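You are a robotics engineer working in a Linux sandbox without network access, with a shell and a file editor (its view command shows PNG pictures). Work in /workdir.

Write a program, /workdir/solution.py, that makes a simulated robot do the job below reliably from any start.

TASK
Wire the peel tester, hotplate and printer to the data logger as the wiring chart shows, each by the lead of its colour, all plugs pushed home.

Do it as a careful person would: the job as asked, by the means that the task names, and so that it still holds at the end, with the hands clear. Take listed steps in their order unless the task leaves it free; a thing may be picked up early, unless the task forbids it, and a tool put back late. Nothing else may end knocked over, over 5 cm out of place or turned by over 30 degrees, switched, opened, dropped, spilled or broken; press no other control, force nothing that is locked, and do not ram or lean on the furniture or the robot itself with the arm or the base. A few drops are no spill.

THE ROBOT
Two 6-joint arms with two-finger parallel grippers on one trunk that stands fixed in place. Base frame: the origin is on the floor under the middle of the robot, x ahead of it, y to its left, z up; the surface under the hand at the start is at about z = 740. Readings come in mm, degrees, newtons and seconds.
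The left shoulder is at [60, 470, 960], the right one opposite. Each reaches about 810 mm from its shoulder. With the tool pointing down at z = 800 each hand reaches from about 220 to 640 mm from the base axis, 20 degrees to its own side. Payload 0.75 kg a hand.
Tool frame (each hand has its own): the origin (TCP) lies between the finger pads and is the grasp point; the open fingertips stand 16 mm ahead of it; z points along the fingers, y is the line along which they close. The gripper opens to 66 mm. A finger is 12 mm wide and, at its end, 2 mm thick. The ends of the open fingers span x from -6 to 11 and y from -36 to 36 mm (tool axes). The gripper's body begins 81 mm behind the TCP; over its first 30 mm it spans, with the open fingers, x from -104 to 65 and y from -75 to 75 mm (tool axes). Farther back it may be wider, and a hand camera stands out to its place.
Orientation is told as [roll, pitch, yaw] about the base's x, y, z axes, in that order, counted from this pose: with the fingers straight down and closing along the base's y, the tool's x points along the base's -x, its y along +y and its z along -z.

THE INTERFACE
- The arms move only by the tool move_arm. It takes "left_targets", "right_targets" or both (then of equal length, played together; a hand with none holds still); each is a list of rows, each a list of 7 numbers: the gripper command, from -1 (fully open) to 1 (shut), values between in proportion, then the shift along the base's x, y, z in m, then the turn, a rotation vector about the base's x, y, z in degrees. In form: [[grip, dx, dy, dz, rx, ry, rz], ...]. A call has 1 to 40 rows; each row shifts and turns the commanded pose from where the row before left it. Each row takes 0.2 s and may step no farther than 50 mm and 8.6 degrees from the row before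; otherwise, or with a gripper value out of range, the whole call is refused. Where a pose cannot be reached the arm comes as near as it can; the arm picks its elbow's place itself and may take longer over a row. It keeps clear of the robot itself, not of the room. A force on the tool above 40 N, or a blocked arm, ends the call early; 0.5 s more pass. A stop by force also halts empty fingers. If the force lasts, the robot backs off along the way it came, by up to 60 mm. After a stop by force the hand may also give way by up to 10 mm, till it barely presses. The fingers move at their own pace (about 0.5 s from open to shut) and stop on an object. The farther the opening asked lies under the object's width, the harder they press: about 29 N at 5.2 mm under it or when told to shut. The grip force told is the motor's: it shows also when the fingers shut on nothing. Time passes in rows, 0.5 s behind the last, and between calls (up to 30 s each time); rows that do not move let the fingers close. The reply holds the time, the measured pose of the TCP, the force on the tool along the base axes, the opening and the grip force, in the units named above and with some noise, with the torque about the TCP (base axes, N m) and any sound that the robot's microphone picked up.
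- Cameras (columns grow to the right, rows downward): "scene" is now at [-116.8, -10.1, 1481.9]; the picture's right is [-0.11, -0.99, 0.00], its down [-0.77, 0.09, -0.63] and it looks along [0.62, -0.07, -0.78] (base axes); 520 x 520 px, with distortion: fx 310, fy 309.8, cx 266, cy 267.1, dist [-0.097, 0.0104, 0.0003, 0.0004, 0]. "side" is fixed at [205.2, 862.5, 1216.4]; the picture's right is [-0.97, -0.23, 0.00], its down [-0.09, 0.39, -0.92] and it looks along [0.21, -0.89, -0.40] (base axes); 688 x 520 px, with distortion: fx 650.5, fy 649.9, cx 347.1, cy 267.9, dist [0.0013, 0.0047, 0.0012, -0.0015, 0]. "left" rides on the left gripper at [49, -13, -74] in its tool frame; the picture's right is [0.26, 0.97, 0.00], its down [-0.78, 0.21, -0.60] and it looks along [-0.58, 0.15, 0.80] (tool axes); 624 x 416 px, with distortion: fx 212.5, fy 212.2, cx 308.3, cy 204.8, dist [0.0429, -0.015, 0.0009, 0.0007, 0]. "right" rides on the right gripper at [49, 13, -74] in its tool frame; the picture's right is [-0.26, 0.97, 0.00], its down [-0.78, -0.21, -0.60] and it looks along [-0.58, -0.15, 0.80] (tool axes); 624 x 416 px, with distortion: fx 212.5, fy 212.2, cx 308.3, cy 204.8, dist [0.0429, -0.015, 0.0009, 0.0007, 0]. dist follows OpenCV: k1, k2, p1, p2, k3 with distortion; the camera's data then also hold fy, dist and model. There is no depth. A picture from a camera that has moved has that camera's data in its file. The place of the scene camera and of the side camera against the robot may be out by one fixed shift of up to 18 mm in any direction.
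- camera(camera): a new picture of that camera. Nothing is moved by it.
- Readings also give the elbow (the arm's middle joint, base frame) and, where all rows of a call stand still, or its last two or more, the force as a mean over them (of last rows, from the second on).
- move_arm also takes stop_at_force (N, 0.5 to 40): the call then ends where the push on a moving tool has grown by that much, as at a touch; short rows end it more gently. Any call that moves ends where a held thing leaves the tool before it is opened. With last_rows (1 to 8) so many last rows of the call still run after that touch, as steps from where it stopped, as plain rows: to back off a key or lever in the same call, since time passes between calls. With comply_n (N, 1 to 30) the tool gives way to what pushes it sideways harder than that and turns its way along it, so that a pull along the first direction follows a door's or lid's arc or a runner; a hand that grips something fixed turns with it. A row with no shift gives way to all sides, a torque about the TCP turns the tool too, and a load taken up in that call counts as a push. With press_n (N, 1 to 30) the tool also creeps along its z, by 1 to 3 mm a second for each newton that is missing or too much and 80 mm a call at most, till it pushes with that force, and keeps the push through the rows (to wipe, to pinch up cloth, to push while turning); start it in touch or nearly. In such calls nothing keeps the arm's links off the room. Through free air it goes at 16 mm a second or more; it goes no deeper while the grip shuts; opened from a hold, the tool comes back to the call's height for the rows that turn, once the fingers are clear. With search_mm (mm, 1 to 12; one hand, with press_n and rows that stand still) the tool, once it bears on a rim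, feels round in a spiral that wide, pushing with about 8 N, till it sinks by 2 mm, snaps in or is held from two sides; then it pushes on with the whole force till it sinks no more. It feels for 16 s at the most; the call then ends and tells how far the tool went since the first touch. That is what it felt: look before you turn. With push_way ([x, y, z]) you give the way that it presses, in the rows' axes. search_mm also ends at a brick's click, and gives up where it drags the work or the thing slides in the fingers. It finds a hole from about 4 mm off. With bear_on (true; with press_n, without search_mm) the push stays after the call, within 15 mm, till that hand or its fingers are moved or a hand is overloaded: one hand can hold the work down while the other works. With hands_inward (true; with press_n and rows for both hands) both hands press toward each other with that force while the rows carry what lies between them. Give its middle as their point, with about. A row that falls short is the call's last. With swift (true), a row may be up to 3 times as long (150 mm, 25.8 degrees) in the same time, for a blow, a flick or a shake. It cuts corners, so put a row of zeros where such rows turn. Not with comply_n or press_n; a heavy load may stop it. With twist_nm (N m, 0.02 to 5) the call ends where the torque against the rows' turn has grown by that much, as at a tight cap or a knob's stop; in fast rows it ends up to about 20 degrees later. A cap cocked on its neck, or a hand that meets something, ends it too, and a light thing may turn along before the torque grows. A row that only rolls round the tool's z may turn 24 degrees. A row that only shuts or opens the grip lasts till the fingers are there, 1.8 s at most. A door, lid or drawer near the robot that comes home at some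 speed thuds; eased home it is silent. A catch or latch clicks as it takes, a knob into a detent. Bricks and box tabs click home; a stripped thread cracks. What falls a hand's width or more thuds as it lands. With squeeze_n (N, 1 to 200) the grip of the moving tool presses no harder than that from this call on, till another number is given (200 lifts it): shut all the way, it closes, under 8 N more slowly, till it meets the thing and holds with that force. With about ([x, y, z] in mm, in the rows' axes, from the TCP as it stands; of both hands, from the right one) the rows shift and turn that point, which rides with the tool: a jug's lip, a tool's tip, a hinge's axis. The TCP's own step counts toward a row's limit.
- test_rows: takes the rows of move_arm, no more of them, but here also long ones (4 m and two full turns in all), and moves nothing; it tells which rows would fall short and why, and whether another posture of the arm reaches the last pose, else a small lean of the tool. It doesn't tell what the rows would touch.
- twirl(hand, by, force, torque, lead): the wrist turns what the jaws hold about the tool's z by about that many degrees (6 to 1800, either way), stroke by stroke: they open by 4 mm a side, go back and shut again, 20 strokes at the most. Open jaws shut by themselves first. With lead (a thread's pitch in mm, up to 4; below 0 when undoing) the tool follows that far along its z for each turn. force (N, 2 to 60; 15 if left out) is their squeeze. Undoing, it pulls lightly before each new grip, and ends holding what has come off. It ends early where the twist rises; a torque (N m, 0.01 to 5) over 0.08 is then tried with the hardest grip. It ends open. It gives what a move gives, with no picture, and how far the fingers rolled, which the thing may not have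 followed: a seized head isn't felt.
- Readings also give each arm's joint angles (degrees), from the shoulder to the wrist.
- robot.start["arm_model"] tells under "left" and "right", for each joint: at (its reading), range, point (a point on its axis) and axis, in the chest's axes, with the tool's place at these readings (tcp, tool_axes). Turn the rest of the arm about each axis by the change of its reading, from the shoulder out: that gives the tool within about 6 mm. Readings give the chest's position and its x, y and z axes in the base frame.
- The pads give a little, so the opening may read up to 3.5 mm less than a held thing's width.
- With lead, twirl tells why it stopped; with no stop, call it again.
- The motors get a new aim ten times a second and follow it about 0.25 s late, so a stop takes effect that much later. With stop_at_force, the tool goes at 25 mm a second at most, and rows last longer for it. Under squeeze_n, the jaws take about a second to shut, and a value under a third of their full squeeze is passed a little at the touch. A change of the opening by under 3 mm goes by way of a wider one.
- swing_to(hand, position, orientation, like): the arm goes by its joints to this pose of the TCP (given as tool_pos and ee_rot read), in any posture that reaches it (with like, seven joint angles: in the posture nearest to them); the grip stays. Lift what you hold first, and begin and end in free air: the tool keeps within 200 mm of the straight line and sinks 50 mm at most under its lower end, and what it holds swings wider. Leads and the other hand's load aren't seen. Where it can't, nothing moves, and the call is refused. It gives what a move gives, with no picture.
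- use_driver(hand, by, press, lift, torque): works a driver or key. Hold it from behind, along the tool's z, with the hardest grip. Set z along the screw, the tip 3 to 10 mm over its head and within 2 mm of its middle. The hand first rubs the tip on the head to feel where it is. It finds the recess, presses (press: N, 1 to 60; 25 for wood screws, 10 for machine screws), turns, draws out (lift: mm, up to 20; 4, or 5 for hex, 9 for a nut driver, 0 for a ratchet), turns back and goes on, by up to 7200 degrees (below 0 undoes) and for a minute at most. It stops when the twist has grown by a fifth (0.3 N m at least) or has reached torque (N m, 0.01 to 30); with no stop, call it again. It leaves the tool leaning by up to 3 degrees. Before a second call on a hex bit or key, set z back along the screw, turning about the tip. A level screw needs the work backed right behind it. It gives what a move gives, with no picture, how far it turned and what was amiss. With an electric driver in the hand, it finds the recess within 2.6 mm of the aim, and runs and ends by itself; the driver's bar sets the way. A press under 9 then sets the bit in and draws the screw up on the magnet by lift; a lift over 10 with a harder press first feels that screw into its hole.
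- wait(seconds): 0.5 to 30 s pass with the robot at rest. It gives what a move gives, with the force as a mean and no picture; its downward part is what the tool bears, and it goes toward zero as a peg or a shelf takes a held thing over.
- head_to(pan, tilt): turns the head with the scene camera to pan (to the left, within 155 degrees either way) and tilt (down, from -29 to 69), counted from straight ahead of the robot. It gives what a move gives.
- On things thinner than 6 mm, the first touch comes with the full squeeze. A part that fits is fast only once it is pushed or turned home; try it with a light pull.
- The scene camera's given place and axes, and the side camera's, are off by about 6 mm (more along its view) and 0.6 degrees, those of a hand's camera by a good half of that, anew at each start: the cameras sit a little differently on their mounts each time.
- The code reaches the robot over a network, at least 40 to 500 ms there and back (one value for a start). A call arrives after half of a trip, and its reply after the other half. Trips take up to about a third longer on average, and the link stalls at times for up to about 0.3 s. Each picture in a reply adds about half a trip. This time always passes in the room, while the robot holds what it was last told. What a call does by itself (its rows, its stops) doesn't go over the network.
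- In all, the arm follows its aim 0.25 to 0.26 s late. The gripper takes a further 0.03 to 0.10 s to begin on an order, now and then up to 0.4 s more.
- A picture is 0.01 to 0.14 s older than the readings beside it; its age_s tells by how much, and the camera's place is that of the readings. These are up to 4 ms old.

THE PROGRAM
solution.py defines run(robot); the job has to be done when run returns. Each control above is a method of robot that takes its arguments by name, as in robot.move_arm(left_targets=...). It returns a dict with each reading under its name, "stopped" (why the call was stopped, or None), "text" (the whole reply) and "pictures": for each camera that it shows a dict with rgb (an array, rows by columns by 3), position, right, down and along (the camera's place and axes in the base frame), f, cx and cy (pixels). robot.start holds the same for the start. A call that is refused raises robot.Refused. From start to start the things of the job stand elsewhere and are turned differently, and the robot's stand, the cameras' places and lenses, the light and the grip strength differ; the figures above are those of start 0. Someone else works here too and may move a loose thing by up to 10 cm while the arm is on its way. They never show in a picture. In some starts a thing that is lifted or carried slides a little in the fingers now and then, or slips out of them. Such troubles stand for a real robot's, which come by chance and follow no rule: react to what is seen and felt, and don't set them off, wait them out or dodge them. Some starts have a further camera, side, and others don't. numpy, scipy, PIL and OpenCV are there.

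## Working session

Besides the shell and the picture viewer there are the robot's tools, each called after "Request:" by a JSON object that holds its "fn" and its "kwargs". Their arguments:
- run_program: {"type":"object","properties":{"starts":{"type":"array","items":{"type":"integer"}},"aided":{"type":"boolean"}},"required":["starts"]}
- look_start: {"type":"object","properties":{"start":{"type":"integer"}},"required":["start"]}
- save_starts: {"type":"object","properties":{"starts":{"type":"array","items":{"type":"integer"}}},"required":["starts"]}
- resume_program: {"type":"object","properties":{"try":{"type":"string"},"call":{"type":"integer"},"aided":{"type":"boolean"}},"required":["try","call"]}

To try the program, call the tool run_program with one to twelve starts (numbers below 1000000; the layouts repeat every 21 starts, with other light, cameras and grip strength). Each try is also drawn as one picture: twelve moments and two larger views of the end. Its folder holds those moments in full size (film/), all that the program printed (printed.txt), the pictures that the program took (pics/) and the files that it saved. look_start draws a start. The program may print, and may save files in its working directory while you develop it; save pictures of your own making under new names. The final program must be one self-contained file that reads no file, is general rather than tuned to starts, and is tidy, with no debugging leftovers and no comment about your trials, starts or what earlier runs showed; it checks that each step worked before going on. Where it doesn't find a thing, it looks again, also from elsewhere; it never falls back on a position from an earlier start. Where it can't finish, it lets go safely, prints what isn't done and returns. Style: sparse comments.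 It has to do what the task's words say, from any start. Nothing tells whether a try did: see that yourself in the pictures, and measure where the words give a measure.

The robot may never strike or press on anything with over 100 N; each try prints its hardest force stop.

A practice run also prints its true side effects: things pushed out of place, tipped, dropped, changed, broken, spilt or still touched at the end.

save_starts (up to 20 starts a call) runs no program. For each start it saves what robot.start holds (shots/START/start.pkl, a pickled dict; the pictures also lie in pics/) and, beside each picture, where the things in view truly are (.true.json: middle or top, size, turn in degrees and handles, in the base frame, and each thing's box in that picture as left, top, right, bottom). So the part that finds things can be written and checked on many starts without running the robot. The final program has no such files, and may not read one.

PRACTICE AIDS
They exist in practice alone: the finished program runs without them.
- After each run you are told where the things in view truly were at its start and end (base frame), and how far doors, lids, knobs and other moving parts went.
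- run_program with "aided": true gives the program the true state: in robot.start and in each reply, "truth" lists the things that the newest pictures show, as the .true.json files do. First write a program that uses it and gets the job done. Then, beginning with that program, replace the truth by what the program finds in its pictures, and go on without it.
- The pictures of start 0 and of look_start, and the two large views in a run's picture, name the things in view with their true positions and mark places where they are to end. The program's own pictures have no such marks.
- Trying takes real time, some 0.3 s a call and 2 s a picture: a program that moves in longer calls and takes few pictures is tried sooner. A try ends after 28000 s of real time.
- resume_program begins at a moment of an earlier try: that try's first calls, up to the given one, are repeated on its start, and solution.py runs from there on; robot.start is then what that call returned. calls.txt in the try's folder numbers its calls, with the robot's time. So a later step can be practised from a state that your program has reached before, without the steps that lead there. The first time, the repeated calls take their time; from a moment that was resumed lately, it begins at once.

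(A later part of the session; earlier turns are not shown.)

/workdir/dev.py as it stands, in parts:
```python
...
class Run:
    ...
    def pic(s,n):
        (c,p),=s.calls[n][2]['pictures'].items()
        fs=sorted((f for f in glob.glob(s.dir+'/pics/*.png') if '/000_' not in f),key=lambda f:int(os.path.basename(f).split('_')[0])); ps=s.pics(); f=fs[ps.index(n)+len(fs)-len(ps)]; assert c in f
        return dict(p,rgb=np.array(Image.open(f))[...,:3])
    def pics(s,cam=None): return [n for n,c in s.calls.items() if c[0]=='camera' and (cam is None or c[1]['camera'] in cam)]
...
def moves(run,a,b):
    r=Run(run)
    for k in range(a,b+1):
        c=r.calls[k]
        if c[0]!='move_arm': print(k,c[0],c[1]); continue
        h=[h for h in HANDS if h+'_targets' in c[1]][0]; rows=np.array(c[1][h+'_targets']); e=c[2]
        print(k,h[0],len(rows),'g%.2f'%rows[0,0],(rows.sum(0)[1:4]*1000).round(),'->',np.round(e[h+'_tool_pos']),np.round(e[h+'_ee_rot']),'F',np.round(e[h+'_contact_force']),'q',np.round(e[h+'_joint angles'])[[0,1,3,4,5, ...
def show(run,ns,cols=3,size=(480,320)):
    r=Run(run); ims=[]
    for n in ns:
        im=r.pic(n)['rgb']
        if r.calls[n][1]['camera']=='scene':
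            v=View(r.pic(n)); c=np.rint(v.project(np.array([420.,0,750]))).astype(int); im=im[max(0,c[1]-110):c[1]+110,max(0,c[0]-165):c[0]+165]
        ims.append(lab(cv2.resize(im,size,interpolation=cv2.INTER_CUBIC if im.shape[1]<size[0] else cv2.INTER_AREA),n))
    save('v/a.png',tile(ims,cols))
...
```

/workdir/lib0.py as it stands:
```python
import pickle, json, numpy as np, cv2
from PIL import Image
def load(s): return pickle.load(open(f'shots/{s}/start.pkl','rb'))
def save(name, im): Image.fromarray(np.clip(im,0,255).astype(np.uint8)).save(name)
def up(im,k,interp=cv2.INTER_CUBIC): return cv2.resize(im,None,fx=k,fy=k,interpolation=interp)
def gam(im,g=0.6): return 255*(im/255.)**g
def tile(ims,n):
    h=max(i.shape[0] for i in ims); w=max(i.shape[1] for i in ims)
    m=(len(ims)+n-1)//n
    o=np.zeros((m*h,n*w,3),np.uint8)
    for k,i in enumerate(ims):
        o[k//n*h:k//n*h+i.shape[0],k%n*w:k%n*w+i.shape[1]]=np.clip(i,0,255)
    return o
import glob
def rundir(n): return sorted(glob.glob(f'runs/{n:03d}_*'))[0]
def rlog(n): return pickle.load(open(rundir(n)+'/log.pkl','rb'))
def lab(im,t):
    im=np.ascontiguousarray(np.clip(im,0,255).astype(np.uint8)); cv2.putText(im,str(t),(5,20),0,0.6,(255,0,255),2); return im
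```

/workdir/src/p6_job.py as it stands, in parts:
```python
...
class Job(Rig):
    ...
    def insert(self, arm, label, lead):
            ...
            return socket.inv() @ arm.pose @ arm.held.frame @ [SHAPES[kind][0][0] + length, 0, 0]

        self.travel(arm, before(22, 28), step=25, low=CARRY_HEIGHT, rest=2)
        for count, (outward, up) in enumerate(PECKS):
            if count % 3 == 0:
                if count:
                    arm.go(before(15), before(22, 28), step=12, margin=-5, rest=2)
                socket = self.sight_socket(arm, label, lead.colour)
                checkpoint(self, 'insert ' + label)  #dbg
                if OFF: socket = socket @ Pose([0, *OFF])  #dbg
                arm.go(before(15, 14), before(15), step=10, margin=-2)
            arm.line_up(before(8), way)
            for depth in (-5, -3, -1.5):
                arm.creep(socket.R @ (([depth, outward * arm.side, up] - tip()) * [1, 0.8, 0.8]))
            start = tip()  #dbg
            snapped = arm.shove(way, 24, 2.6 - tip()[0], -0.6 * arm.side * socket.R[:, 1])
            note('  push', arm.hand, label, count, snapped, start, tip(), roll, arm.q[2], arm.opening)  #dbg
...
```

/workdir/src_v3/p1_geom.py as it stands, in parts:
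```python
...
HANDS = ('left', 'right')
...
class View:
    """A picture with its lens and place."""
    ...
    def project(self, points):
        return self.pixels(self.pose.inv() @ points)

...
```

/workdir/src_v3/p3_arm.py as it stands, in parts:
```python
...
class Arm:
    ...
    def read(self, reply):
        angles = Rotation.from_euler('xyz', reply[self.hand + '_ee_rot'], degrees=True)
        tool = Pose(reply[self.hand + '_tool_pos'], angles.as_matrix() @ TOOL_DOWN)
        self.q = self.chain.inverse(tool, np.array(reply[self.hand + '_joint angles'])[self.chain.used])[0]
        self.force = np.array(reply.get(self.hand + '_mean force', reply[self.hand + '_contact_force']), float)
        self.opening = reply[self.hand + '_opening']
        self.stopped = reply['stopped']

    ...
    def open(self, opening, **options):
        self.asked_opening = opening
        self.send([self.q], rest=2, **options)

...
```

View /workdir/v/a.png

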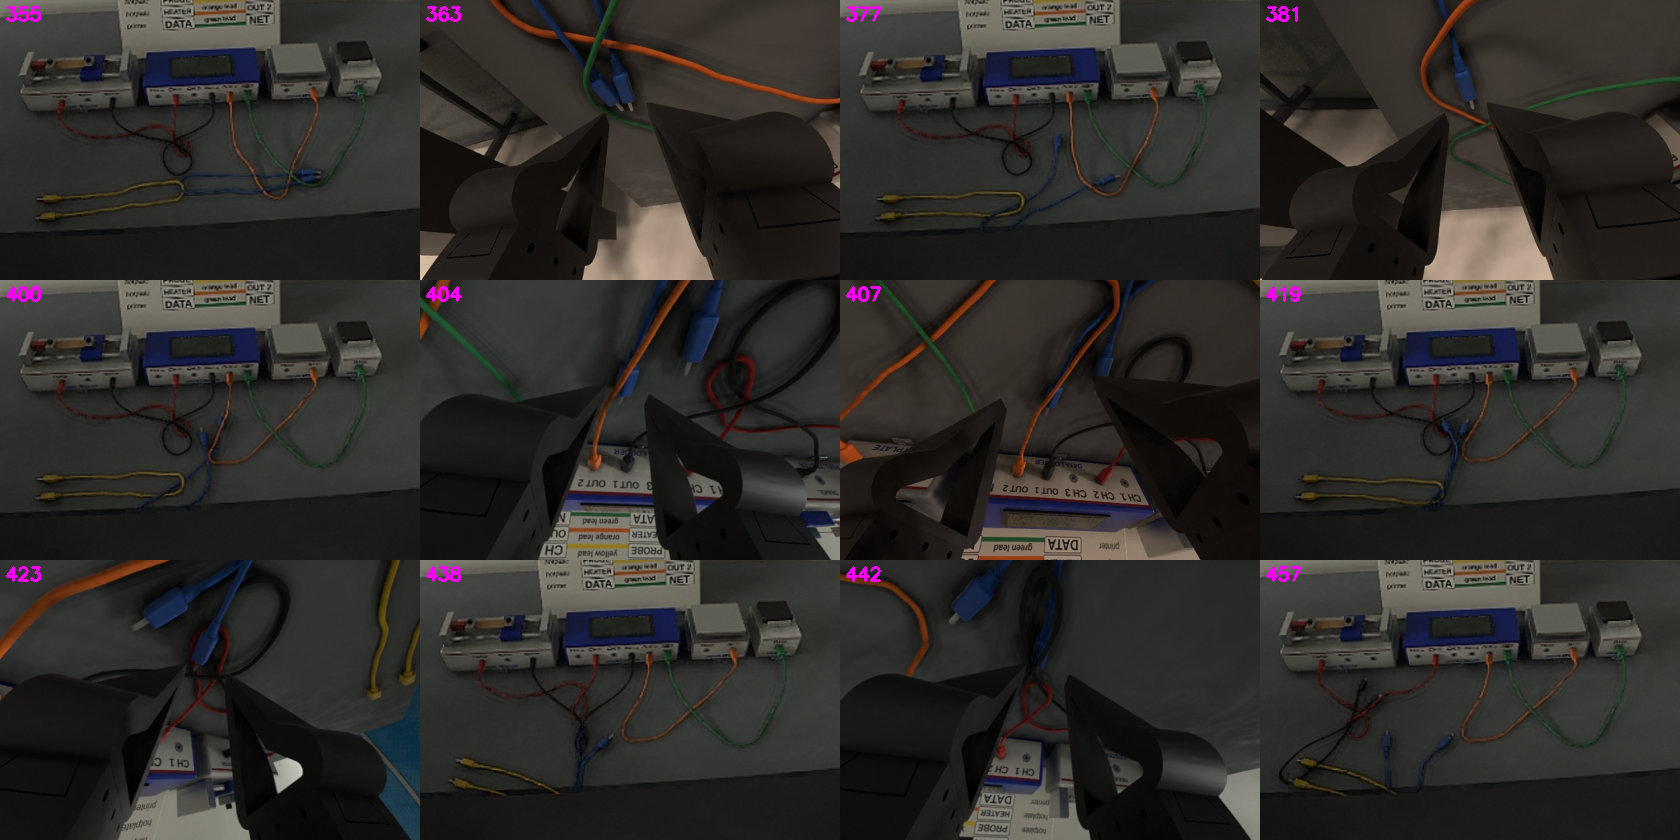

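```bash
cd /workdir && ./lg 019_start114 | grep "checkpoint [a-z]* \[\|TROUBLE\|put down\| way \|pinch\|missing" | sed 's/checkpoint //; s/TROUBLE/T/; s/\[ 0. -15. 0.\]//' | cut -c1-60 | sed -n 1,165p | paste - - - - - | cut -c1-260;  python3 - <<'EOF'
exec(open('/workdir/dev.py').read())
r=Run('019_start114'); print(r.pics(('scene',)))
EOF
```

```text
[46] orange ['OUT 2', 'HEATER']	[49] way right OUT 2 [ 489.87 -321.59 746.15] [ 6. -15. -1.]	[77] orange ['HEATER']	[81] way right HEATER [ 436.19 -255.95 745.96] 	[91] pinch 5 -1.00 2.50
[92] put down [ 368.98 -281.52 746.5 ] -45.44	[96] orange ['HEATER']	[100] way right HEATER [ 387.29 -286.49 746.88] [-24. -15. 3	[105] T the fingers are 16.3 mm apart, not on a plug	[107] orange ['HEATER']
[111] way right HEATER [ 385.09 -289.06 746.42] [-24. -15. 3	[116] T the fingers are 16.4 mm apart, not on a plug	[118] orange ['HEATER']	[122] way right HEATER [ 384.01 -290.03 746.9 ] [-18. -15. 2	[129] pinch 2 -3.00 2.60
[130] put down [ 333.98 -281.26 746.5 ] -0.44	[134] orange ['HEATER']	[138] way right HEATER [ 307.28 -310.27 747.22] 	[164] black ['OUT 1', 'MOTOR']	[168] way left MOTOR [502.09 306.74 745.07] [-18. -15. 2.]
[199] black ['OUT 1']	[203] way left OUT 1 [461.31 311.85 745.69] [ 12. -22. -2.]	[212] pinch 1 -3.00 2.60	[213] put down [335.52 -41.07 746.5 ] -0.42	[217] black ['OUT 1']
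[228] way right OUT 1 [302.69 -71.75 745.29] 	[254] green ['NET', 'DATA']	[258] way right NET [ 460.07 -393.82 748.02] [ 0. -22. 0.]	[285] green ['DATA']	[289] way right DATA [ 412.99 -362.87 746.36] 
[296] put down [ 367.87 -361.61 746. ] -90.41	[301] green ['DATA']	[306] way right None [ 282.68 -446.47 747.9 ] [ 5. -0. 180.]	[313] put down [ 402.87 -361.86 746. ] 44.59	[319] green ['DATA']
[323] way right DATA [ 382.1 -359.75 749.36] [ 6. -15. -1.]	[330] put down [ 403.44 -281.87 746. ] -0.41	[334] green ['DATA']	[338] way right DATA [ 397.1 -276.71 750.56] 	[345] put down [ 402.87 -361.86 746. ] 44.59
[349] green ['DATA']	[353] way right DATA [ 406.22 -360.59 749.04] 	[360] put down [ 332.87 -361.37 746. ] 89.59	[364] green ['DATA']	[368] way right DATA [ 336.05 -356.83 749.05] [ 6. -15. -1.]
[375] put down [ 402.59 -401.86 746. ] 44.59	[379] green ['DATA']	[383] way right DATA [ 406.32 -403. 748.84] 	[390] put down [ 332.87 -361.37 746. ] 89.59	[394] green ['DATA']
[398] way right DATA [ 335.82 -355.07 749.13] [ 6. -15. -1.]	[405] put down [ 402.59 -401.86 746. ] 44.59	[409] red ['CH 2', 'LOAD']	[413] way left CH 2 [400.52 284.79 746.77] 	[462] red ['LOAD']
[466] way left LOAD [385.4 28.82 746.91] 	[476] pinch 7 0.00 0.00	[476] T the fingers missed the red lead	[480] red ['LOAD']	[485] way left LOAD [390.93 32.06 746.54] 
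[494] pinch 6 -11.00 1.20	[494] T the fingers missed the red lead	[496] red ['LOAD']	[500] way left LOAD [390.99 30.79 745.36] 	[508] pinch 6 -10.00 0.80
[508] T the fingers missed the red lead	[510] red ['LOAD']	[514] way left LOAD [391.54 30.67 744.55] 	[522] pinch 6 -12.00 1.40	[522] T the fingers missed the red lead
[524] red ['LOAD']	[528] way left LOAD [391.42 27.82 747.49] 	[536] pinch 6 0.00 0.00	[536] T the fingers missed the red lead	[538] red ['LOAD']
[542] way left LOAD [394.78 31.28 744.75] 	[550] pinch 7 -12.00 0.40	[550] T the fingers missed the red lead	[552] red ['LOAD']	[556] way left LOAD [393.97 29.17 747.88] 
[564] pinch 8 0.00 0.00	[564] T the fingers missed the red lead	[566] red ['LOAD']	[578] way left LOAD [396.14 28.18 745.95] 	[586] pinch 4 12.00 1.90
[587] put down [408.02 318.23 746. ] -0.43	[591] yellow ['CH 3', 'PROBE']	[595] way left CH 3 [341.16 226.32 746.87] [ 12. -29. -3.]	[642] yellow ['PROBE']	[646] way left None [317.18 196.45 746.98] [ 5. -0. 180.]
[650] T something is in the way of the fingers	[652] yellow ['PROBE']	[656] way left None [321.65 196.22 746.61] 	[665] put down [405.34 -41.76 746. ] -0.43	[669] yellow ['PROBE']
[673] way right PROBE [418.57 -48.04 747.05] [-12. -15. 2.]	[703] blue ['CH 1', 'TRAVEL']	[707] way right None [ 292.14 -221.33 746.65] [ 5. -0. 180.]	[714] put down [371.01 38.53 746. ] -90.42	[718] blue ['CH 1', 'TRAVEL']
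[722] way left CH 1 [343. 37.06 747.04] [ -6. -15. 1.]	[728] T the fingers are 15.2 mm apart, not on a plug	[732] blue ['CH 1', 'TRAVEL']	[737] way left CH 1 [342.96 35.67 746.61] [ -6. -15. 1.]	[745] T the fingers are 15.8 mm apart, not on a plug
[747] blue ['CH 1', 'TRAVEL']	[751] way left CH 1 [342.97 35.72 747.02] [ -6. -15. 1.]	[758] pinch 1 -3.00 3.00	[759] put down [406.3 78.27 746. ] -135.42	[763] blue ['CH 1', 'TRAVEL']
[767] way left CH 1 [390.36 77.18 748.99] 	[817] T the blue plug did not go into CH 1	[818] put down [406.59 118.41 746. ] -0.43	[824] blue ['CH 1', 'TRAVEL']	[828] way left CH 1 [ 276.33 -177.94 746.8 ] [ 24. -15. -3.]
[833] T something is in the way of the fingers	[835] blue ['CH 1', 'TRAVEL']	[839] way left CH 1 [420.3 120.85 748.57] 	[849] pinch 2 12.00 1.10	[849] T the fingers missed the blue lead
[851] blue ['CH 1', 'TRAVEL']	[855] way left CH 1 [ 276.11 -178.13 747.02] [ 24. -15. -3.]	[860] T something is in the way of the fingers	[862] blue ['CH 1', 'TRAVEL']	[866] way left CH 1 [ 275.8 -177.95 747.07] [ 24. -15. -3.]
[873] pinch 1 -1.00 5.00	[874] put down [335.7 -1.07 746. ] -90.43	[1003] missing ['LOAD', 'TRAVEL', 'CH 1', 'DATA']	[1003] green ['DATA']	[1007] way right DATA [ 407.5 -402.64 749.13] 
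[1014] put down [ 333.02 -361.06 746. ] 89.57	[1018] green ['DATA']	[1022] way right DATA [ 335.58 -356.75 749.16] 	[1029] put down [ 402.72 -401.58 746. ] 44.57	[1033] green ['DATA']
[1037] way right DATA [ 406.23 -400.66 748.84] 	[1044] put down [ 333.02 -361.06 746. ] 89.57	[1048] green ['DATA']	[1052] way right DATA [ 334.98 -354.82 749.23] [ 6. -15. -1.	[1059] put down [ 402.72 -401.58 746. ] 44.57
[1063] green ['DATA']	[1067] way right DATA [ 405.69 -399.78 748.51] 	[1074] put down [ 333.02 -361.06 746. ] 89.57	[1078] green ['DATA']	[1082] way right DATA [ 335.08 -356.71 749.06] 
[1089] put down [ 402.72 -401.58 746. ] 44.57	[1094] green ['DATA']	[1098] way right DATA [ 404.82 -402.18 749.4 ] 	[1106] put down [ 333.02 -361.06 746. ] 89.57	[1110] green ['DATA']
[1114] way right DATA [ 334.5 -356.08 749.32] 	[1122] put down [ 402.72 -401.58 746. ] 44.57	[1126] green ['DATA']	[1130] way right DATA [ 406.19 -399.89 748.96] 	[1137] put down [ 333.02 -361.06 746. ] 89.57
[1141] red ['LOAD']	[1145] way left LOAD [368.91 145.62 746.32] 	[1172] blue ['CH 1', 'TRAVEL']	[1176] way left CH 1 [330.5 18.16 746.32] 	[1185] pinch 1 -3.00 2.40
[1186] put down [336.61 118.91 746. ] -90.43	[1190] blue ['CH 1', 'TRAVEL']	[1194] way left CH 1 [458.41 131.2 745.37] 	[1196] T no blue plug lies there now	[1198] blue ['CH 1', 'TRAVEL']
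[3, 42, 46, 47, 79, 98, 109, 120, 136, 166, 201, 219, 256, 287, 304, 321, 336, 351, 366, 381, 396, 411, 464, 483, 498, 512, 526, 540, 554, 568, 593, 644, 654, 671, 705, 720, 735, 749, 765, 826, 837, 853, 864, 1005, 1020, 1035, 1050, 1065, 1080, 1096, 1112, 1128, 1143, 1174, 1192, 1201, 1219, 1250, 1422, 1437, 1452, 1467, 1482, 1497, 1512, 1527, 1543, 1703, 1718, 1733, 1748, 1763, 1778, 1793, 1808, 1823, 1983]
```

```bash
cd /workdir && python3 - <<'EOF'
exec(open('/workdir/dev.py').read())
r=Run('019_start114'); P=r.pics()
print([n for n in P if 285<=n<=365])
ns=[47,287]+[n for n in P if 289<=n<=296]+[304]+[n for n in P if 305<=n<=313]+[321]+[n for n in P if 322<=n<=345]
show('019_start114',ns[:16],cols=4,size=(420,280))
EOF
./lg 019_start114 | awk -F'[][]' '$2>=285 && $2<=346' | grep "plugs\|above\|hold\|room" | cut -c1-170;  grep -h "hold" runs/019*/log.txt | awk '$3>13{print $3}' | sort -n | tr '\n' ' '
```

```text
[287, 289, 291, 295, 304, 306, 308, 312, 321, 323, 325, 329, 336, 338, 340, 344, 351, 353, 355, 359]
[289] plugs [ 429. -364. 747.] [([ 413. , -362.9, 746.4], [ 3., -5., -100.], 0.97))]
[291] above [ 411.9 -364.27 749.56] [-4.44 -1.2 -0.05] 0.56 1.00
[291] room [0. 0.] 7 7
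[295] hold 11.90 [-2.03 -1.03 12.61] [ 0.31 -1.03 0.55 -0.79 0.07 -0.01] 0.38 1.00
[306] plugs [ 302. -447. 747.] [([ 282.7, -446.5, 747.9], [-4., -2., 23.], 0.96))]
[308] above [ 282.22 -445.5 748.86] [ 0.92 0.4 -0. ] 0.93 0.98
[308] room [0.02 0.05] 7 7
[312] hold 11.70 [-0.28 -0.92 13.93] [-0.58 0.92 -0.4 1.08 0.24 -0.21] 0.27 0.98
[323] plugs [ 399. -360. 747.] [([ 382.1, -359.7, 749.4], [-5., -4., 31.], 0.97))]
[325] above [ 382.98 -360.37 749.34] [ 2.92 0.33 -0.01] 0.35 1.00
[325] room [0. 0.] 7 7
[329] hold 12.20 [ 0.43 -0.01 13.45] [ 0.03 -0.01 0.3 -1.31 -0.15 0.21] 0.53 1.00
[338] plugs [ 413. -276. 747.] [([ 397.1, -276.7, 750.6], [-1., -2., 32.], 0.91)), ([ 375.5, -303.9, 746.4], [ -4., 14., -146.], 0.36)), ([ 411.8, -271.3, 745.9], [ 2., 4
[340] above [ 397.05 -276.78 750.96] [ 6.06 -0.57 0.03] 0.83 1.00
[340] room [0. 0.] 7 7
[344] hold 12.00 [-1.26 0.21 11.86] [ 0.06 0.21 0.5 -0.98 -0.13 0.35] 0.49 1.00
14.70 14.80 14.80 14.90 14.90 14.90 14.90 15.00 15.00 15.00 15.00 15.00 15.10 15.10 15.20 15.30 
```

View /workdir/v/a.png

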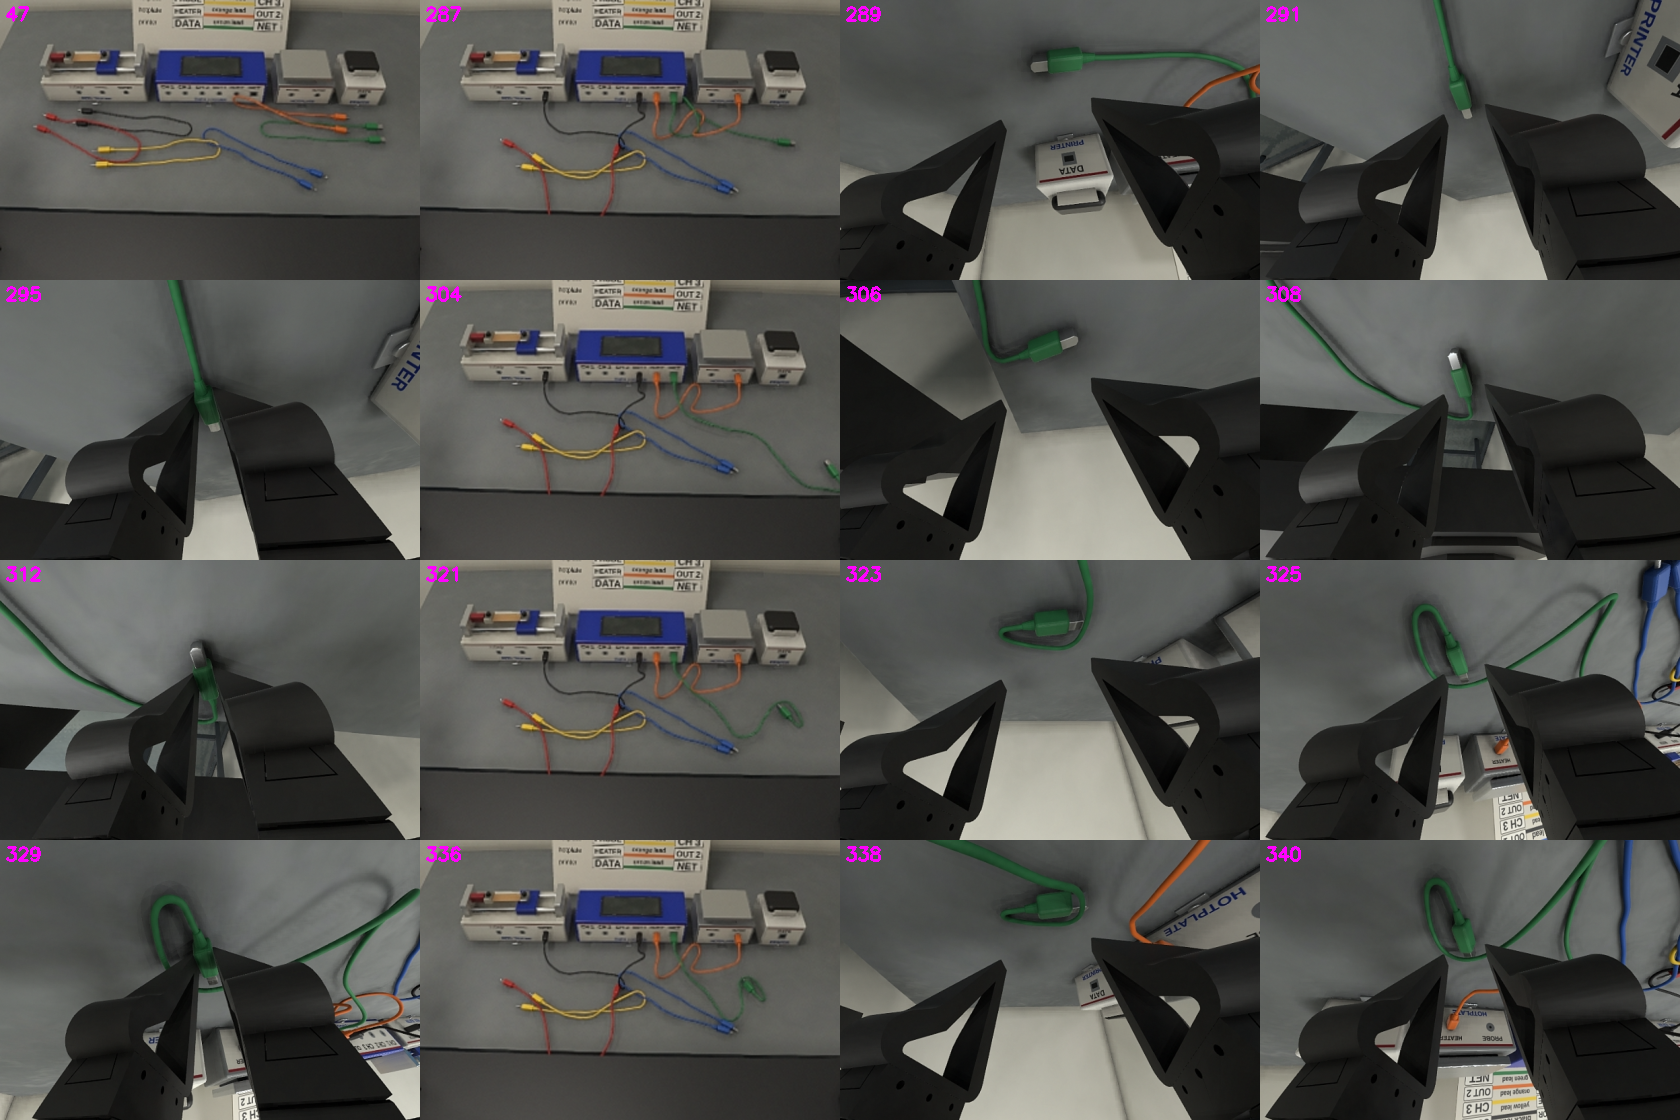

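```bash
cd /workdir && python3 - <<'EOF'
exec(open('/workdir/dev.py').read())
moves('019_start114',296,303)
moves('019_start114',345,350)
EOF
for s in 108 110 111 113 115 116 117; do ./lg 019_start$s | grep -A6 "checkpoint green \['DATA\|checkpoint green \['NET'\]" | grep "plugs\|above\|hold" | head -3 | cut -c1-120; done; grep -l "hold 1[012]\." runs/016*/log.txt; ./lg 016_start3 | grep -A8 "checkpoint green" | grep "checkpoint\|hold\|plugs" | cut -c1-120 | head -12;  ./lg 016_start6 | grep -A8 "checkpoint green" | grep "checkpoint\|hold\|plugs" | cut -c1-120 | head -12
```

```text
296 r 3 g1.00 [ 3.  1. 50.] -> [ 419. -354.  798.] [   2.  -15. -101.] F [-0. -0. -3.] q [ 25.  26. 109. -17.  53. 136.] 11.9  
297 r 40 g1.00 [-35. -32.  14.] -> [ 390. -386.  820.] [-24.  38.  93.] F [ 3.  2. -2.] q [ 38.  20. 130. -62.  52. -13.] 11.8  
298 r 29 g1.00 [-33.  38.  -3.] -> [ 358. -347.  818.] [  51.   -7. -101.] F [ 2.  2. -3.] q [  49.   16.  148. -101.   47. -119.] 11.8  
299 r 7 g1.00 [  1.  -2. -60.] -> [ 355. -350.  761.] [  51.   -8. -101.] F [-2. -0.  3.] q [  49.   31.  146. -111.   50. -104.] 11.8  
300 r 2 g0.28 [0. 0. 0.] -> [ 356. -350.  762.] [  51.   -8. -102.] F [-2. -0.  4.] q [  49.   31.  146. -111.   50. -104.] 23.6  
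301 r 4 g0.28 [-21.   6.  46.] -> [ 339. -343.  804.] [  51.   -8. -101.] F [ 1.  2. -4.] q [  53.   20.  149. -100.   48. -114.] 24.0  
302 r 40 g0.28 [ -15. -149.  150.] -> [ 319. -489.  950.] [-5.  2. 10.] F [-0.  0. -2.] q [ -0. -14. 126.  -6.  68.  -8.] 24.1 thud 
303 r 2 g0.28 [2. 0. 9.] -> [ 321. -490.  959.] [-1.  0. -2.] F [ 0. -0. -4.] q [ -4. -15. 126.  -1.  69.  -2.] 24.1  
345 r 3 g1.00 [ 9.  4. 53.] -> [ 394. -276.  804.] [  0. -16.  30.] F [-0. -0. -4.] q [ 30.  17. 125.   1.  23.  -1.] 12.0  
346 r 14 g1.00 [ -9. -78.  -1.] -> [ 393. -350.  814.] [-49. -11.  57.] F [1. 1. 2.] q [ 43.  20. 139. -94.  45.  77.] 11.9  
347 r 6 g1.00 [  4.   4. -48.] -> [ 394. -350.  764.] [-49. -12.  57.] F [-1. -2.  3.] q [  43.   31.  138. -104.   47.   91.] 11.9  
348 r 2 g0.28 [0. 0. 0.] -> [ 394. -349.  764.] [-49. -12.  57.] F [-1. -1.  2.] q [  43.   31.  138. -104.   47.   92.] 24.2  
349 r 4 g0.28 [-19.   7.  46.] -> [ 377. -340.  807.] [-50. -12.  57.] F [ 2.  2. -4.] q [ 48.  21. 141. -94.  47.  83.] 24.2  
350 r 15 g0.28 [ -51. -152.  157.] -> [ 324. -491.  960.] [-2. -0. -2.] F [ 0. -1. -3.] q [ -3. -14. 125.  -2.  69.  -0.] 24.2  
[326] plugs [ 328. -349. 747.] [([ 329.1, -361.7, 749.4], [ -2., 1., -64.], 1.0))]
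[328] above [ 331.05 -360.16 747.68] [ 0.18 -0.05 0. ] 0.98 1.00
[358] plugs [ 334. -208. 747.] [([ 347.3, -206.6, 748.7], [ 1., -1., -73.], 1.0)), ([ 351.5, -195.6, 744.5], [ 4., 4., 7
[360] above [ 350.14 -206.67 747.89] [ 0.9 -0.1 0. ] 0.99 1.00
[218] plugs [ 386. -302. 747.] [([ 353.7, -281.1, 749.3], [ -4., -3., -69.], 1.0)), ([ 345.9, -267.9, 745.9], [ -0., -0.
[220] above [ 353.7 -279.2 747.22] [-0.77 -1.33 -0.01] 1.00 0.97
[209] plugs [ 382. -323. 747.] [([ 369. , -317.7, 748.6], [ 2., -5., -44.], 0.99))]
[211] above [ 369.38 -315.37 747.11] [-0.75 -0.74 -0. ] 1.00 1.00
[783] plugs [ 428. -134. 747.] [([ 416.6, -130.2, 748.6], [-2., -1., 37.], 1.0))]
[391] plugs [ 373. -289. 747.] [([ 357.3, -295.1, 749.1], [ -4., 1., -59.], 1.0))]
[393] above [ 358.6 -293.47 747.33] [-1.66 -0.55 -0.01] 1.00 1.00
[354] plugs [ 412. -388. 747.] [([ 407.2, -369.1, 748.9], [ -4., -1., -103.], 1.0))]
[356] above [ 408.48 -368.99 748.38] [ 0.1 -1.14 0. ] 1.00 1.00
[536] plugs [ 381. -368. 747.] [([ 397.8, -350.3, 748.5], [ -2., -5., -145.], 1.0))]
[538] above [ 400.59 -351.52 746.58] [ 1.67 -0.16 0. ] 1.00 1.00
runs/016_start3/log.txt
runs/016_start4/log.txt
runs/016_start6/log.txt
[157] checkpoint green ['NET', 'DATA']
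[161] plugs [ 326. -365. 747.] [([ 330.2, -359.4, 748.4], [ 2., -3., -64.], 1.0)), ([ 366.5, -341.1, 747.1], [ 1., -0., 
[168] hold 15.10 [-0.92 1.18 11.49] [-0.08 1.18 1.09 -0.87 -0.55 0.97] 0.96
[178] checkpoint green ['DATA']
[182] plugs [ 326. -365. 747.] [([ 330.4, -359.7, 748.5], [ 1., -2., -64.], 1.0))]
[189] hold 15.00 [-1.21 1.69 10.31] [-0.33 1.69 1.49 -0.28 -0.18 0.8 ] 0.90
[452] checkpoint green ['DATA']
[456] plugs [ 396. -165. 747.] [([ 403.1, -159. , 747. ], [ 6., -7., -88.], 0.94))]
[466] checkpoint green ['DATA']
[471] plugs [ 396. -165. 747.] [([ 402.1, -159.4, 747.8], [ -6., 8., -87.], 0.97))]
[478] hold 12.10 [-0.61 -1.17 14.29] [ 0.03 -1.17 0.11 -0.41 -0.19 -0.2 ] 0.19
[568] checkpoint green ['DATA']
[76] checkpoint green ['NET', 'DATA']
[80] plugs [ 385. -277. 747.] [([ 396.1, -287.2, 748.3], [ 1., -4., -73.], 1.0)), ([ 357.8, -287.3, 749.1], [ -7., 1., -
[87] hold 14.90 [-2.84 -1.36 11.23] [-0.35 -1.36 0.84 -1.44 -0.69 0.68] 0.92
[102] checkpoint green ['DATA']
[106] plugs [ 342. -271. 747.] [([ 354.6, -281.7, 748.2], [ 3., -3., -66.], 1.0))]
[112] hold 14.80 [-0. -1.27 12.33] [-0.46 -1.27 0.65 -0.3 -0.63 0.14] 0.98
```

```bash
cd /workdir && cat >> dev.py <<'EOF'
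def scenes(items,cols=4,size=(400,222)):
    ims=[]
    for run,ns in items:
        r=Run(run); S=r.pics(('scene',))
        for n in ns:
            n=min(S,key=lambda k:abs(k-n)); p=r.pic(n); im=p['rgb']; c=np.rint(View(p).project(np.array([370.,0,750]))).astype(int)
            im=cv2.getRectSubPix(im,(324,180),(float(c[0]),float(c[1]-12))); g=110/np.median(im[80:130]); im=np.clip(im*g,0,255).astype(np.uint8)
            ims.append(lab(cv2.resize(im,size,interpolation=cv2.INTER_CUBIC),'%s %d'%(run[-4:],n)))
    save('v/a.png',tile(ims,cols))
def story(run,a=0,b=99999):
    import re
    out=[];cur=None
    for l in open(Run(run).dir+'/log.txt'):
        m=re.match(r'\[(\d+)\] +(\S+) ?(.*)',l)
        if not m or not a<=int(m[1])<=b: continue
        n,k,t=m.groups(); w=t.split()
        if k=='checkpoint' and w and w[0] not in('insert',): out.append('| %s %s'%(n,w[0][:3]))
        elif k=='way': out.append(w[0][0]+('' if w[1]!='None' else '>'))
        elif k=='pinch': out.append('pinch%s/%s'%(w[0],w[2][:-1]))
        elif k=='put': out.append('put')
        elif k=='push':
            ok='True' in w[:5]
            if ok: i=w.index('True'); out.append('IN:'+''.join(w[1:i-1])+('' if w[i-1]=='0' else '(%s)'%w[i-1]))
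        elif k=='TROUBLE': out.append('T:'+'_'.join(x for x in w if x not in('the','is','in','of'))[:26])
        elif k in('missing','tip','defer','haul'): out.append(k+' '+t[:40])
    print(' '.join(out))
EOF
python3 - <<'EOF'
exec(open('/workdir/dev.py').read())
for s in (110,113,115,117): print(s); story('019_start%d'%s)
scenes([('019_start114',(47,79,166,201,219,411,464,593,671,720,765,1005)),('019_start110',(47,300,500,9999)),('019_start113',(47,300,600,9999))])
EOF
```

```text
110
| 50 bla l IN:OUT1 | 78 bla l IN:MOTOR | 111 ora r IN:OUT2 | 141 ora r T:something_way_fingers | 153 ora r IN:HEATER | 183 blu r> put | 200 blu r> put | 216 blu l T:CH_1_out_reach put | 237 blu l IN:CH1 | 271 blu l IN:TRAVEL | 304 gre r IN:NET(2) | 354 gre r IN:DATA | 385 red l IN:CH2 | 416 red l IN:LOAD | 447 yel l IN:CH3 | 481 yel l> put | 557 yel r pinch1/2.6 put | 575 yel r IN:PROBE | 607 res missing []
113
| 44 ora r IN:HEATER | 73 ora r IN:OUT2 | 107 bla l IN:MOTOR | 142 bla l IN:OUT1 | 175 gre r IN:DATA | 205 gre r IN:NET(5) | 291 red l IN:CH2 | 324 red l IN:LOAD | 356 blu l pinch1/2.4 put | 376 blu r> put | 392 blu l IN:CH1 | 428 blu l IN:TRAVEL | 459 yel l IN:CH3 | 495 yel l> put | 511 yel r T:something_way_fingers | 523 yel r T:something_way_fingers | 534 yel r pinch2/2.6 put | 550 yel r pinch2/2.5 put | 569 yel r T:fingers_are_15.2_mm_apart, | 580 yel r pinch2/2.0 put | 598 yel r IN:PROBE | 634 res missing ['NET'] | 779 gre r IN:NET | 815 res T:OUT_2_OUT_2_out_reach missing []
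115
| 46 bla l IN:MOTOR | 79 bla N> pinch1/3.6 put | 98 bla r> put | 120 bla l T:something_way_fingers | 134 bla l T:something_way_fingers | 150 bla l pinch1/2.3 put | 171 bla l IN:OUT1 | 212 ora r IN:HEATER | 245 ora r IN:OUT2 | 275 red l pinch2/2.2 put | 293 red l IN:CH2 | 326 red l IN:LOAD | 357 gre r IN:DATA | 387 gre r IN:NET | 418 yel l IN:CH3 | 449 yel l> put | 465 yel r> put | 480 yel r pinch4/2.2 put | 498 yel r IN:PROBE | 528 blu r> put | 543 blu r> put | 558 blu l IN:CH1 | 588 blu l IN:TRAVEL(2) | 638 res T:OUT_1_OUT_1_out_reach missing []
117
| 46 bla l IN:MOTOR | 78 bla l> put | 103 bla r IN:OUT1 | 142 ora r IN:OUT2(2) | 193 ora r IN:HEATER | 223 yel l T:yellow_plug_did_not_go_int put | 284 yel r T:something_way_fingers | 296 yel r IN:PROBE(2) | 345 yel l IN:CH3 | 379 red l IN:CH2 | 411 red l IN:LOAD | 443 gre r IN:DATA(6) | 532 gre r IN:NET(2) | 581 blu r> put | 596 blu r> put | 612 blu l IN:CH1 | 645 blu l T:fingers_are_15.6_mm_apart, | 660 blu l T:fingers_are_15.2_mm_apart, | 675 blu l pinch2/2.6 put | 692 blu l IN:TRAVEL(2) | 743 res T:DATA_right_arm_was_stopped missing []
```

View /workdir/v/a.png

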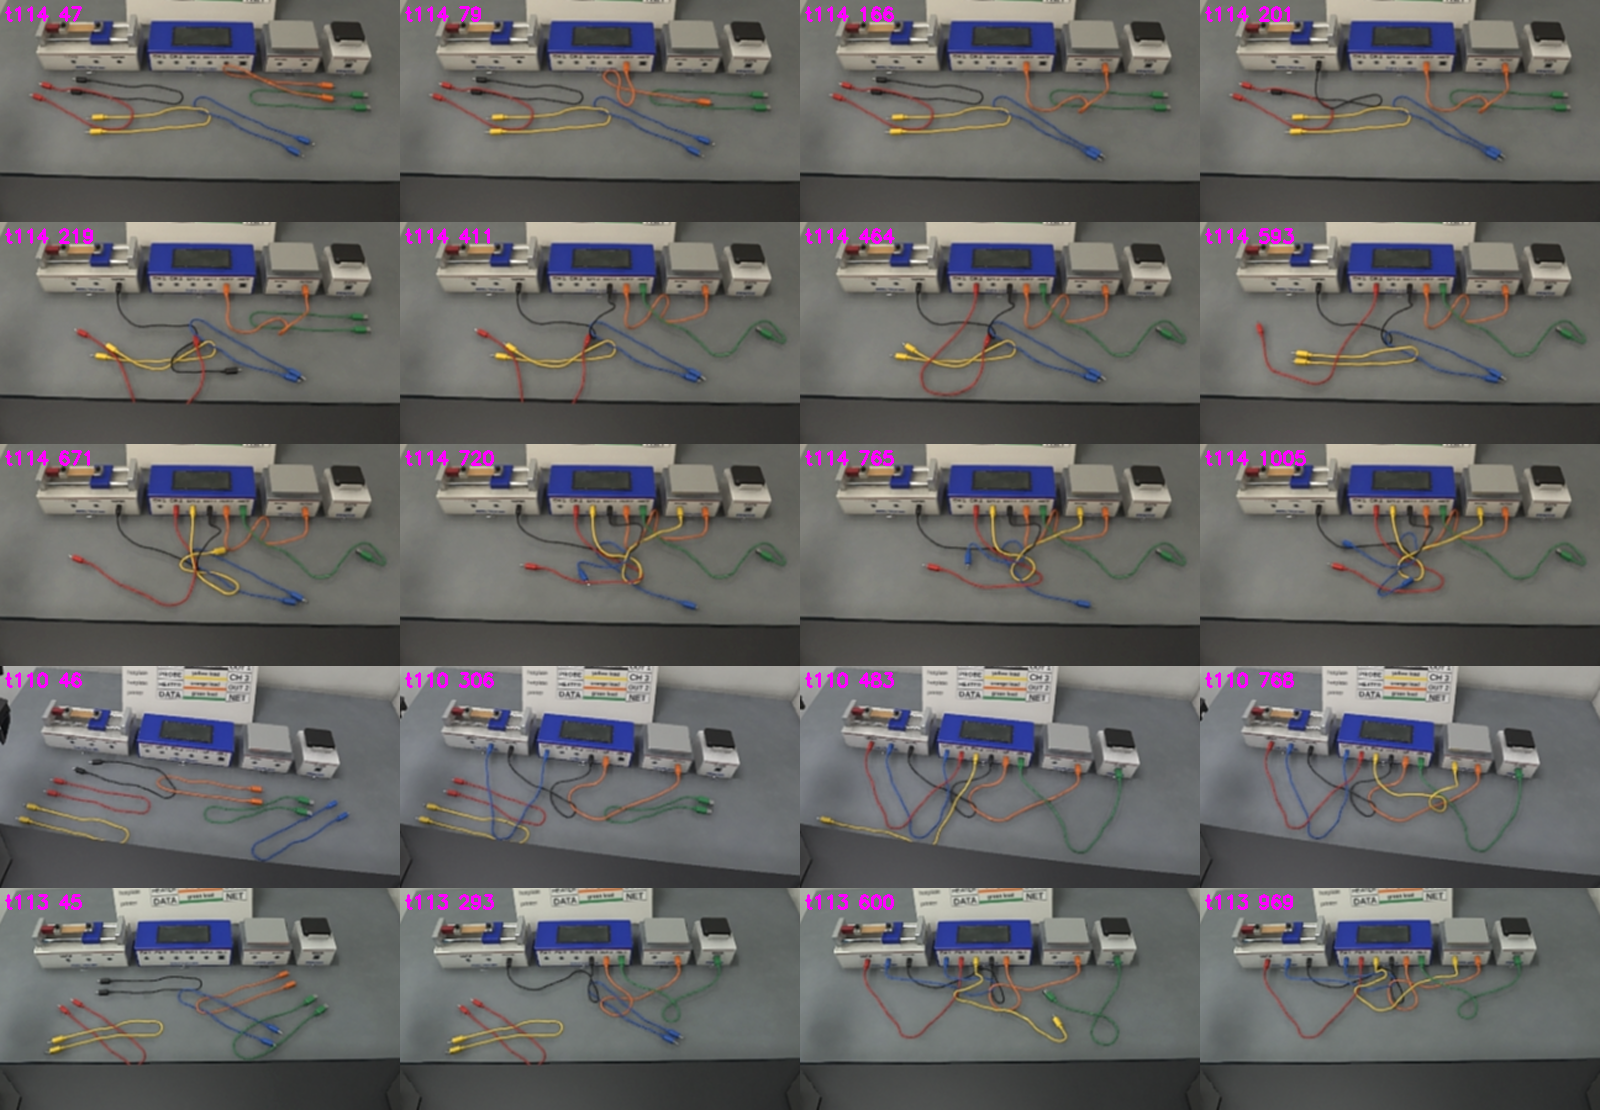

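```bash
cd /workdir && ./lg 019_start108 | awk -F'[][]' '($2>=46 && $2<=69) || ($2>=95 && $2<=115)' | grep "plugs\|above\|way\|order" | cut -c1-250; ./lg 019_start116 | awk -F'[][]' '($2>=155 && $2<=200)' | grep "above\|hold\|slip\|socket\|push" | cut -c1-160;  ./lg 019_start117 | awk -F'[][]' '($2>=223 && $2<=262)' | grep "way\|above\|hold\|slip\|socket\|push" | cut -c1-160; ./lg 019_start114 | awk -F'[][]' '($2>=763 && $2<=800)' | grep "way\|above\|hold\|slip\|socket\|push" | cut -c1-160; grep -h "reseat .* True" runs/019*/log.txt; python3 - <<'EOF'
exec(open('/workdir/dev.py').read())
ims=[]
for run,a,b in (('019_start108',48,55),('019_start108',102,105),('019_start116',167,178),('019_start117',227,240),('019_start114',768,782)):
    r=Run(run)
    for n in [n for n in r.pics(HANDS) if a<=n<=b][-3:]:
        im=r.pic(n)['rgb'][:300,130:490]; g=110/np.median(im); ims.append(lab(np.clip(im*min(g,2.2),0,255).astype(np.uint8),run[-3:]+' %d'%n))
save('v/a.png',tile(ims,5))
EOF
```

```text
[46] order [('black', [(1.06, [427., 333.]), (1.02, [469., 335.]), (0.94, [457., 93.])], ('orange', [(1.18, [ 422., -201.]), (1.16, [ 462., -191.]), (0.68, [351., 43.])], ('red', [(1.32, [455., 227.]), (1.24, [415., 221.]), (0.76,
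[49] plugs [427. 335. 747.] [([481.5, 319.5, 745.7], [-2., 1., 81.], 0.65)), ([439.7, 323.4, 746.1], [ 0., 7., 75.], 0.62)), ([429.4, 298.2, 746.3], [ -1., 2., -102.], 0.42))]
[51] plugs [469. 335. 747.] [([479.5, 319.2, 746.6], [-5., 1., 78.], 0.6)), ([439.4, 331.5, 749. ], [-4., 4., 77.], 0.44)), ([434.8, 308.6, 747.5], [ 1., -1., -90.], 0.29))]
[53] plugs [457. 93. 747.] [([548. , 152. , 746.1], [ -3., -5., -51.], 0.58)), ([437.5, 293.7, 746.6], [ 1., -4., -86.], 0.47)), ([461.3, 73.9, 746.6], [ 0., 0., -68.], 0.32))]
[53] way left MOTOR [481.5 319.54 745.67] [ -6. -15. 1.]
[55] above [481.09 319.43 745.38] [-0.36 0.76 0. ] 0.40 1.00
[59] plugs [427. 335. 747.] [([481.9, 319.3, 745.4], [ 1., -1., 86.], 0.71)), ([438.8, 323.4, 746.7], [-3., 5., 77.], 0.53)), ([429.5, 298.4, 746.4], [ -1., 1., -105.], 0.36))]
[61] plugs [467. 335. 747.] [([479.1, 319.8, 746.6], [-4., 1., 79.], 0.59)), ([439.4, 332. , 748.9], [-8., 1., 76.], 0.44)), ([470.3, 294.9, 746. ], [ 2., -4., -103.], 0.4)), ([439.8, 312.2, 747.2], [ 0., 9., -71.], 0.38))]
[63] plugs [457. 93. 747.] [([461.5, 72.5, 747. ], [ 1., 1., -68.], 0.33))]
[65] plugs [533. 165. 747.] []
[67] plugs [427. 335. 747.] [([479.3, 318.7, 746.2], [-12., -7., 81.], 0.87)), ([438.9, 322.6, 746.6], [-9., -0., 79.], 0.62)), ([432. , 298.3, 745.6], [ 7., -6., -97.], 0.49)), ([523.5, 264.1, 745. ], [ 7., -4., 121.], 0.36)), ([
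[67] way left MOTOR [479.31 318.71 746.19] [ 6. -15. -1.]
[69] above [481.34 319.95 744.07] [-4.53 1.65 0.07] 0.53 1.00
[99] plugs [433. 309. 747.] [([442.5, 295. , 746.8], [-6., -0., 81.], 0.61)), ([443.1, 225. , 746.7], [ 0., 1., 69.], 0.36)), ([435.5, 269.5, 745.8], [ 6., -9., -101.], 0.32)), ([430.1, 179.7, 746.6], [ 5., 2., -100.], 0.23))]
[101] plugs [532. 165. 747.] [([445. , 277.6, 744.8], [ 4., 2., 93.], 0.75))]
[103] plugs [433. 229. 747.] [([444.1, 294.8, 745.9], [-3., 13., 74.], 0.69)), ([433.8, 267.6, 747. ], [ 4., -0., -95.], 0.51)), ([432.8, 225.2, 746. ], [ 0., -0., 102.], 0.43))]
[103] way left None [444.95 277.58 744.81] [ 0. -15. 0.]
[105] above [444.52 266.96 748.36] [ 4.79 0.16 -0.01] 0.55 1.00
[109] plugs [433. 309. 747.] [([443.4, 296. , 745.9], [ 6., -12., 100.], 0.76)), ([433.1, 269.7, 746.6], [ 1., -0., -101.], 0.47)), ([441.4, 230.9, 746.1], [-4., 0., 70.], 0.31))]
[111] plugs [532. 165. 747.] [([524. , 117.5, 746.5], [ -0., -0., -96.], 0.0), ([466.8, 148.1, 746.5], [ 0., 0., -63.], 0.0)]
[113] plugs [433. 227. 747.] [([444.1, 294.6, 746.2], [-5., 8., 78.], 0.84)), ([432.8, 227.6, 745.7], [ -1., 0., 101.], 0.43)), ([435. , 268.1, 746.3], [ 7., -5., -96.], 0.42))]
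[113] way left OUT 1 [444.1 294.61 746.16] [ 0. -29. 0.]
[115] above [445.19 295.83 745.81] [-4.21 6.09 0.22] 0.42 1.00
[169] above [383.36 -18.21 746.44] [-8.84 0.62 0.05] 0.48 1.00
[174] hold 12.00 [-1.4 -0.33 17.68] [ 2.4 -0.33 -0.99 -0.02 -0.1 -0.25] 0.15 1.00
[177] slip? [ 7.15 10.13] [ 5.69 1.93 -0.85] 0.27
[177] socket 11 [-0.14 -0.02 -0.04]
[187] push right OUT 1 0 False [-2.04 -0.24 -0.87] [ 1.73 0.51 -2.04] 21 72.49 11.90
[197] push right OUT 1 1 False [-2.46 0.05 -1.58] [ 2.34 0.36 -1.84] 21 71.73 11.80
[227] way left CH 3 [404.17 414.8 746.32] [ 0. -15. 0.]
[229] above [403.81 414.21 745.95] [ 0.64 -0.22 0. ] 1.00 1.00
[234] hold 10.90 [-0.29 0.88 13.42] [-0.35 0.88 -0.74 0.2 0.04 0.2 ] 0.99 1.00
[237] slip? [ 0.04 -1.01] [-0.75 0.37 -1.3 ] 1.00
[237] socket 5 [-0.08 0.04 -0.04]
[255] push left CH 3 0 False [-2.03 2.05 -1.84] [11.71 -0.98 -1.9 ] -21 59.68 11.30
[767] way left CH 1 [390.36 77.18 748.99] [ 0. -15. 0.]
[769] above [390.5 75.89 750.05] [38.24 9.81 -3.41] 0.74 0.79
[776] hold 11.20 [-0.17 -0.76 12.89] [ 0.09 -0.76 -0.58 0.87 -0.12 0.78] 0.34 1.00
[779] slip? [-5.27 -8.51] [-2.59 -1.95 -5.12] 0.74
[779] socket 8 [-0.15 0.19 -0.01]
[793] push left CH 1 0 False [-1.51 0.36 0.01] [ 5.52 -0.63 -1.47] -14 71.88 11.10
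```

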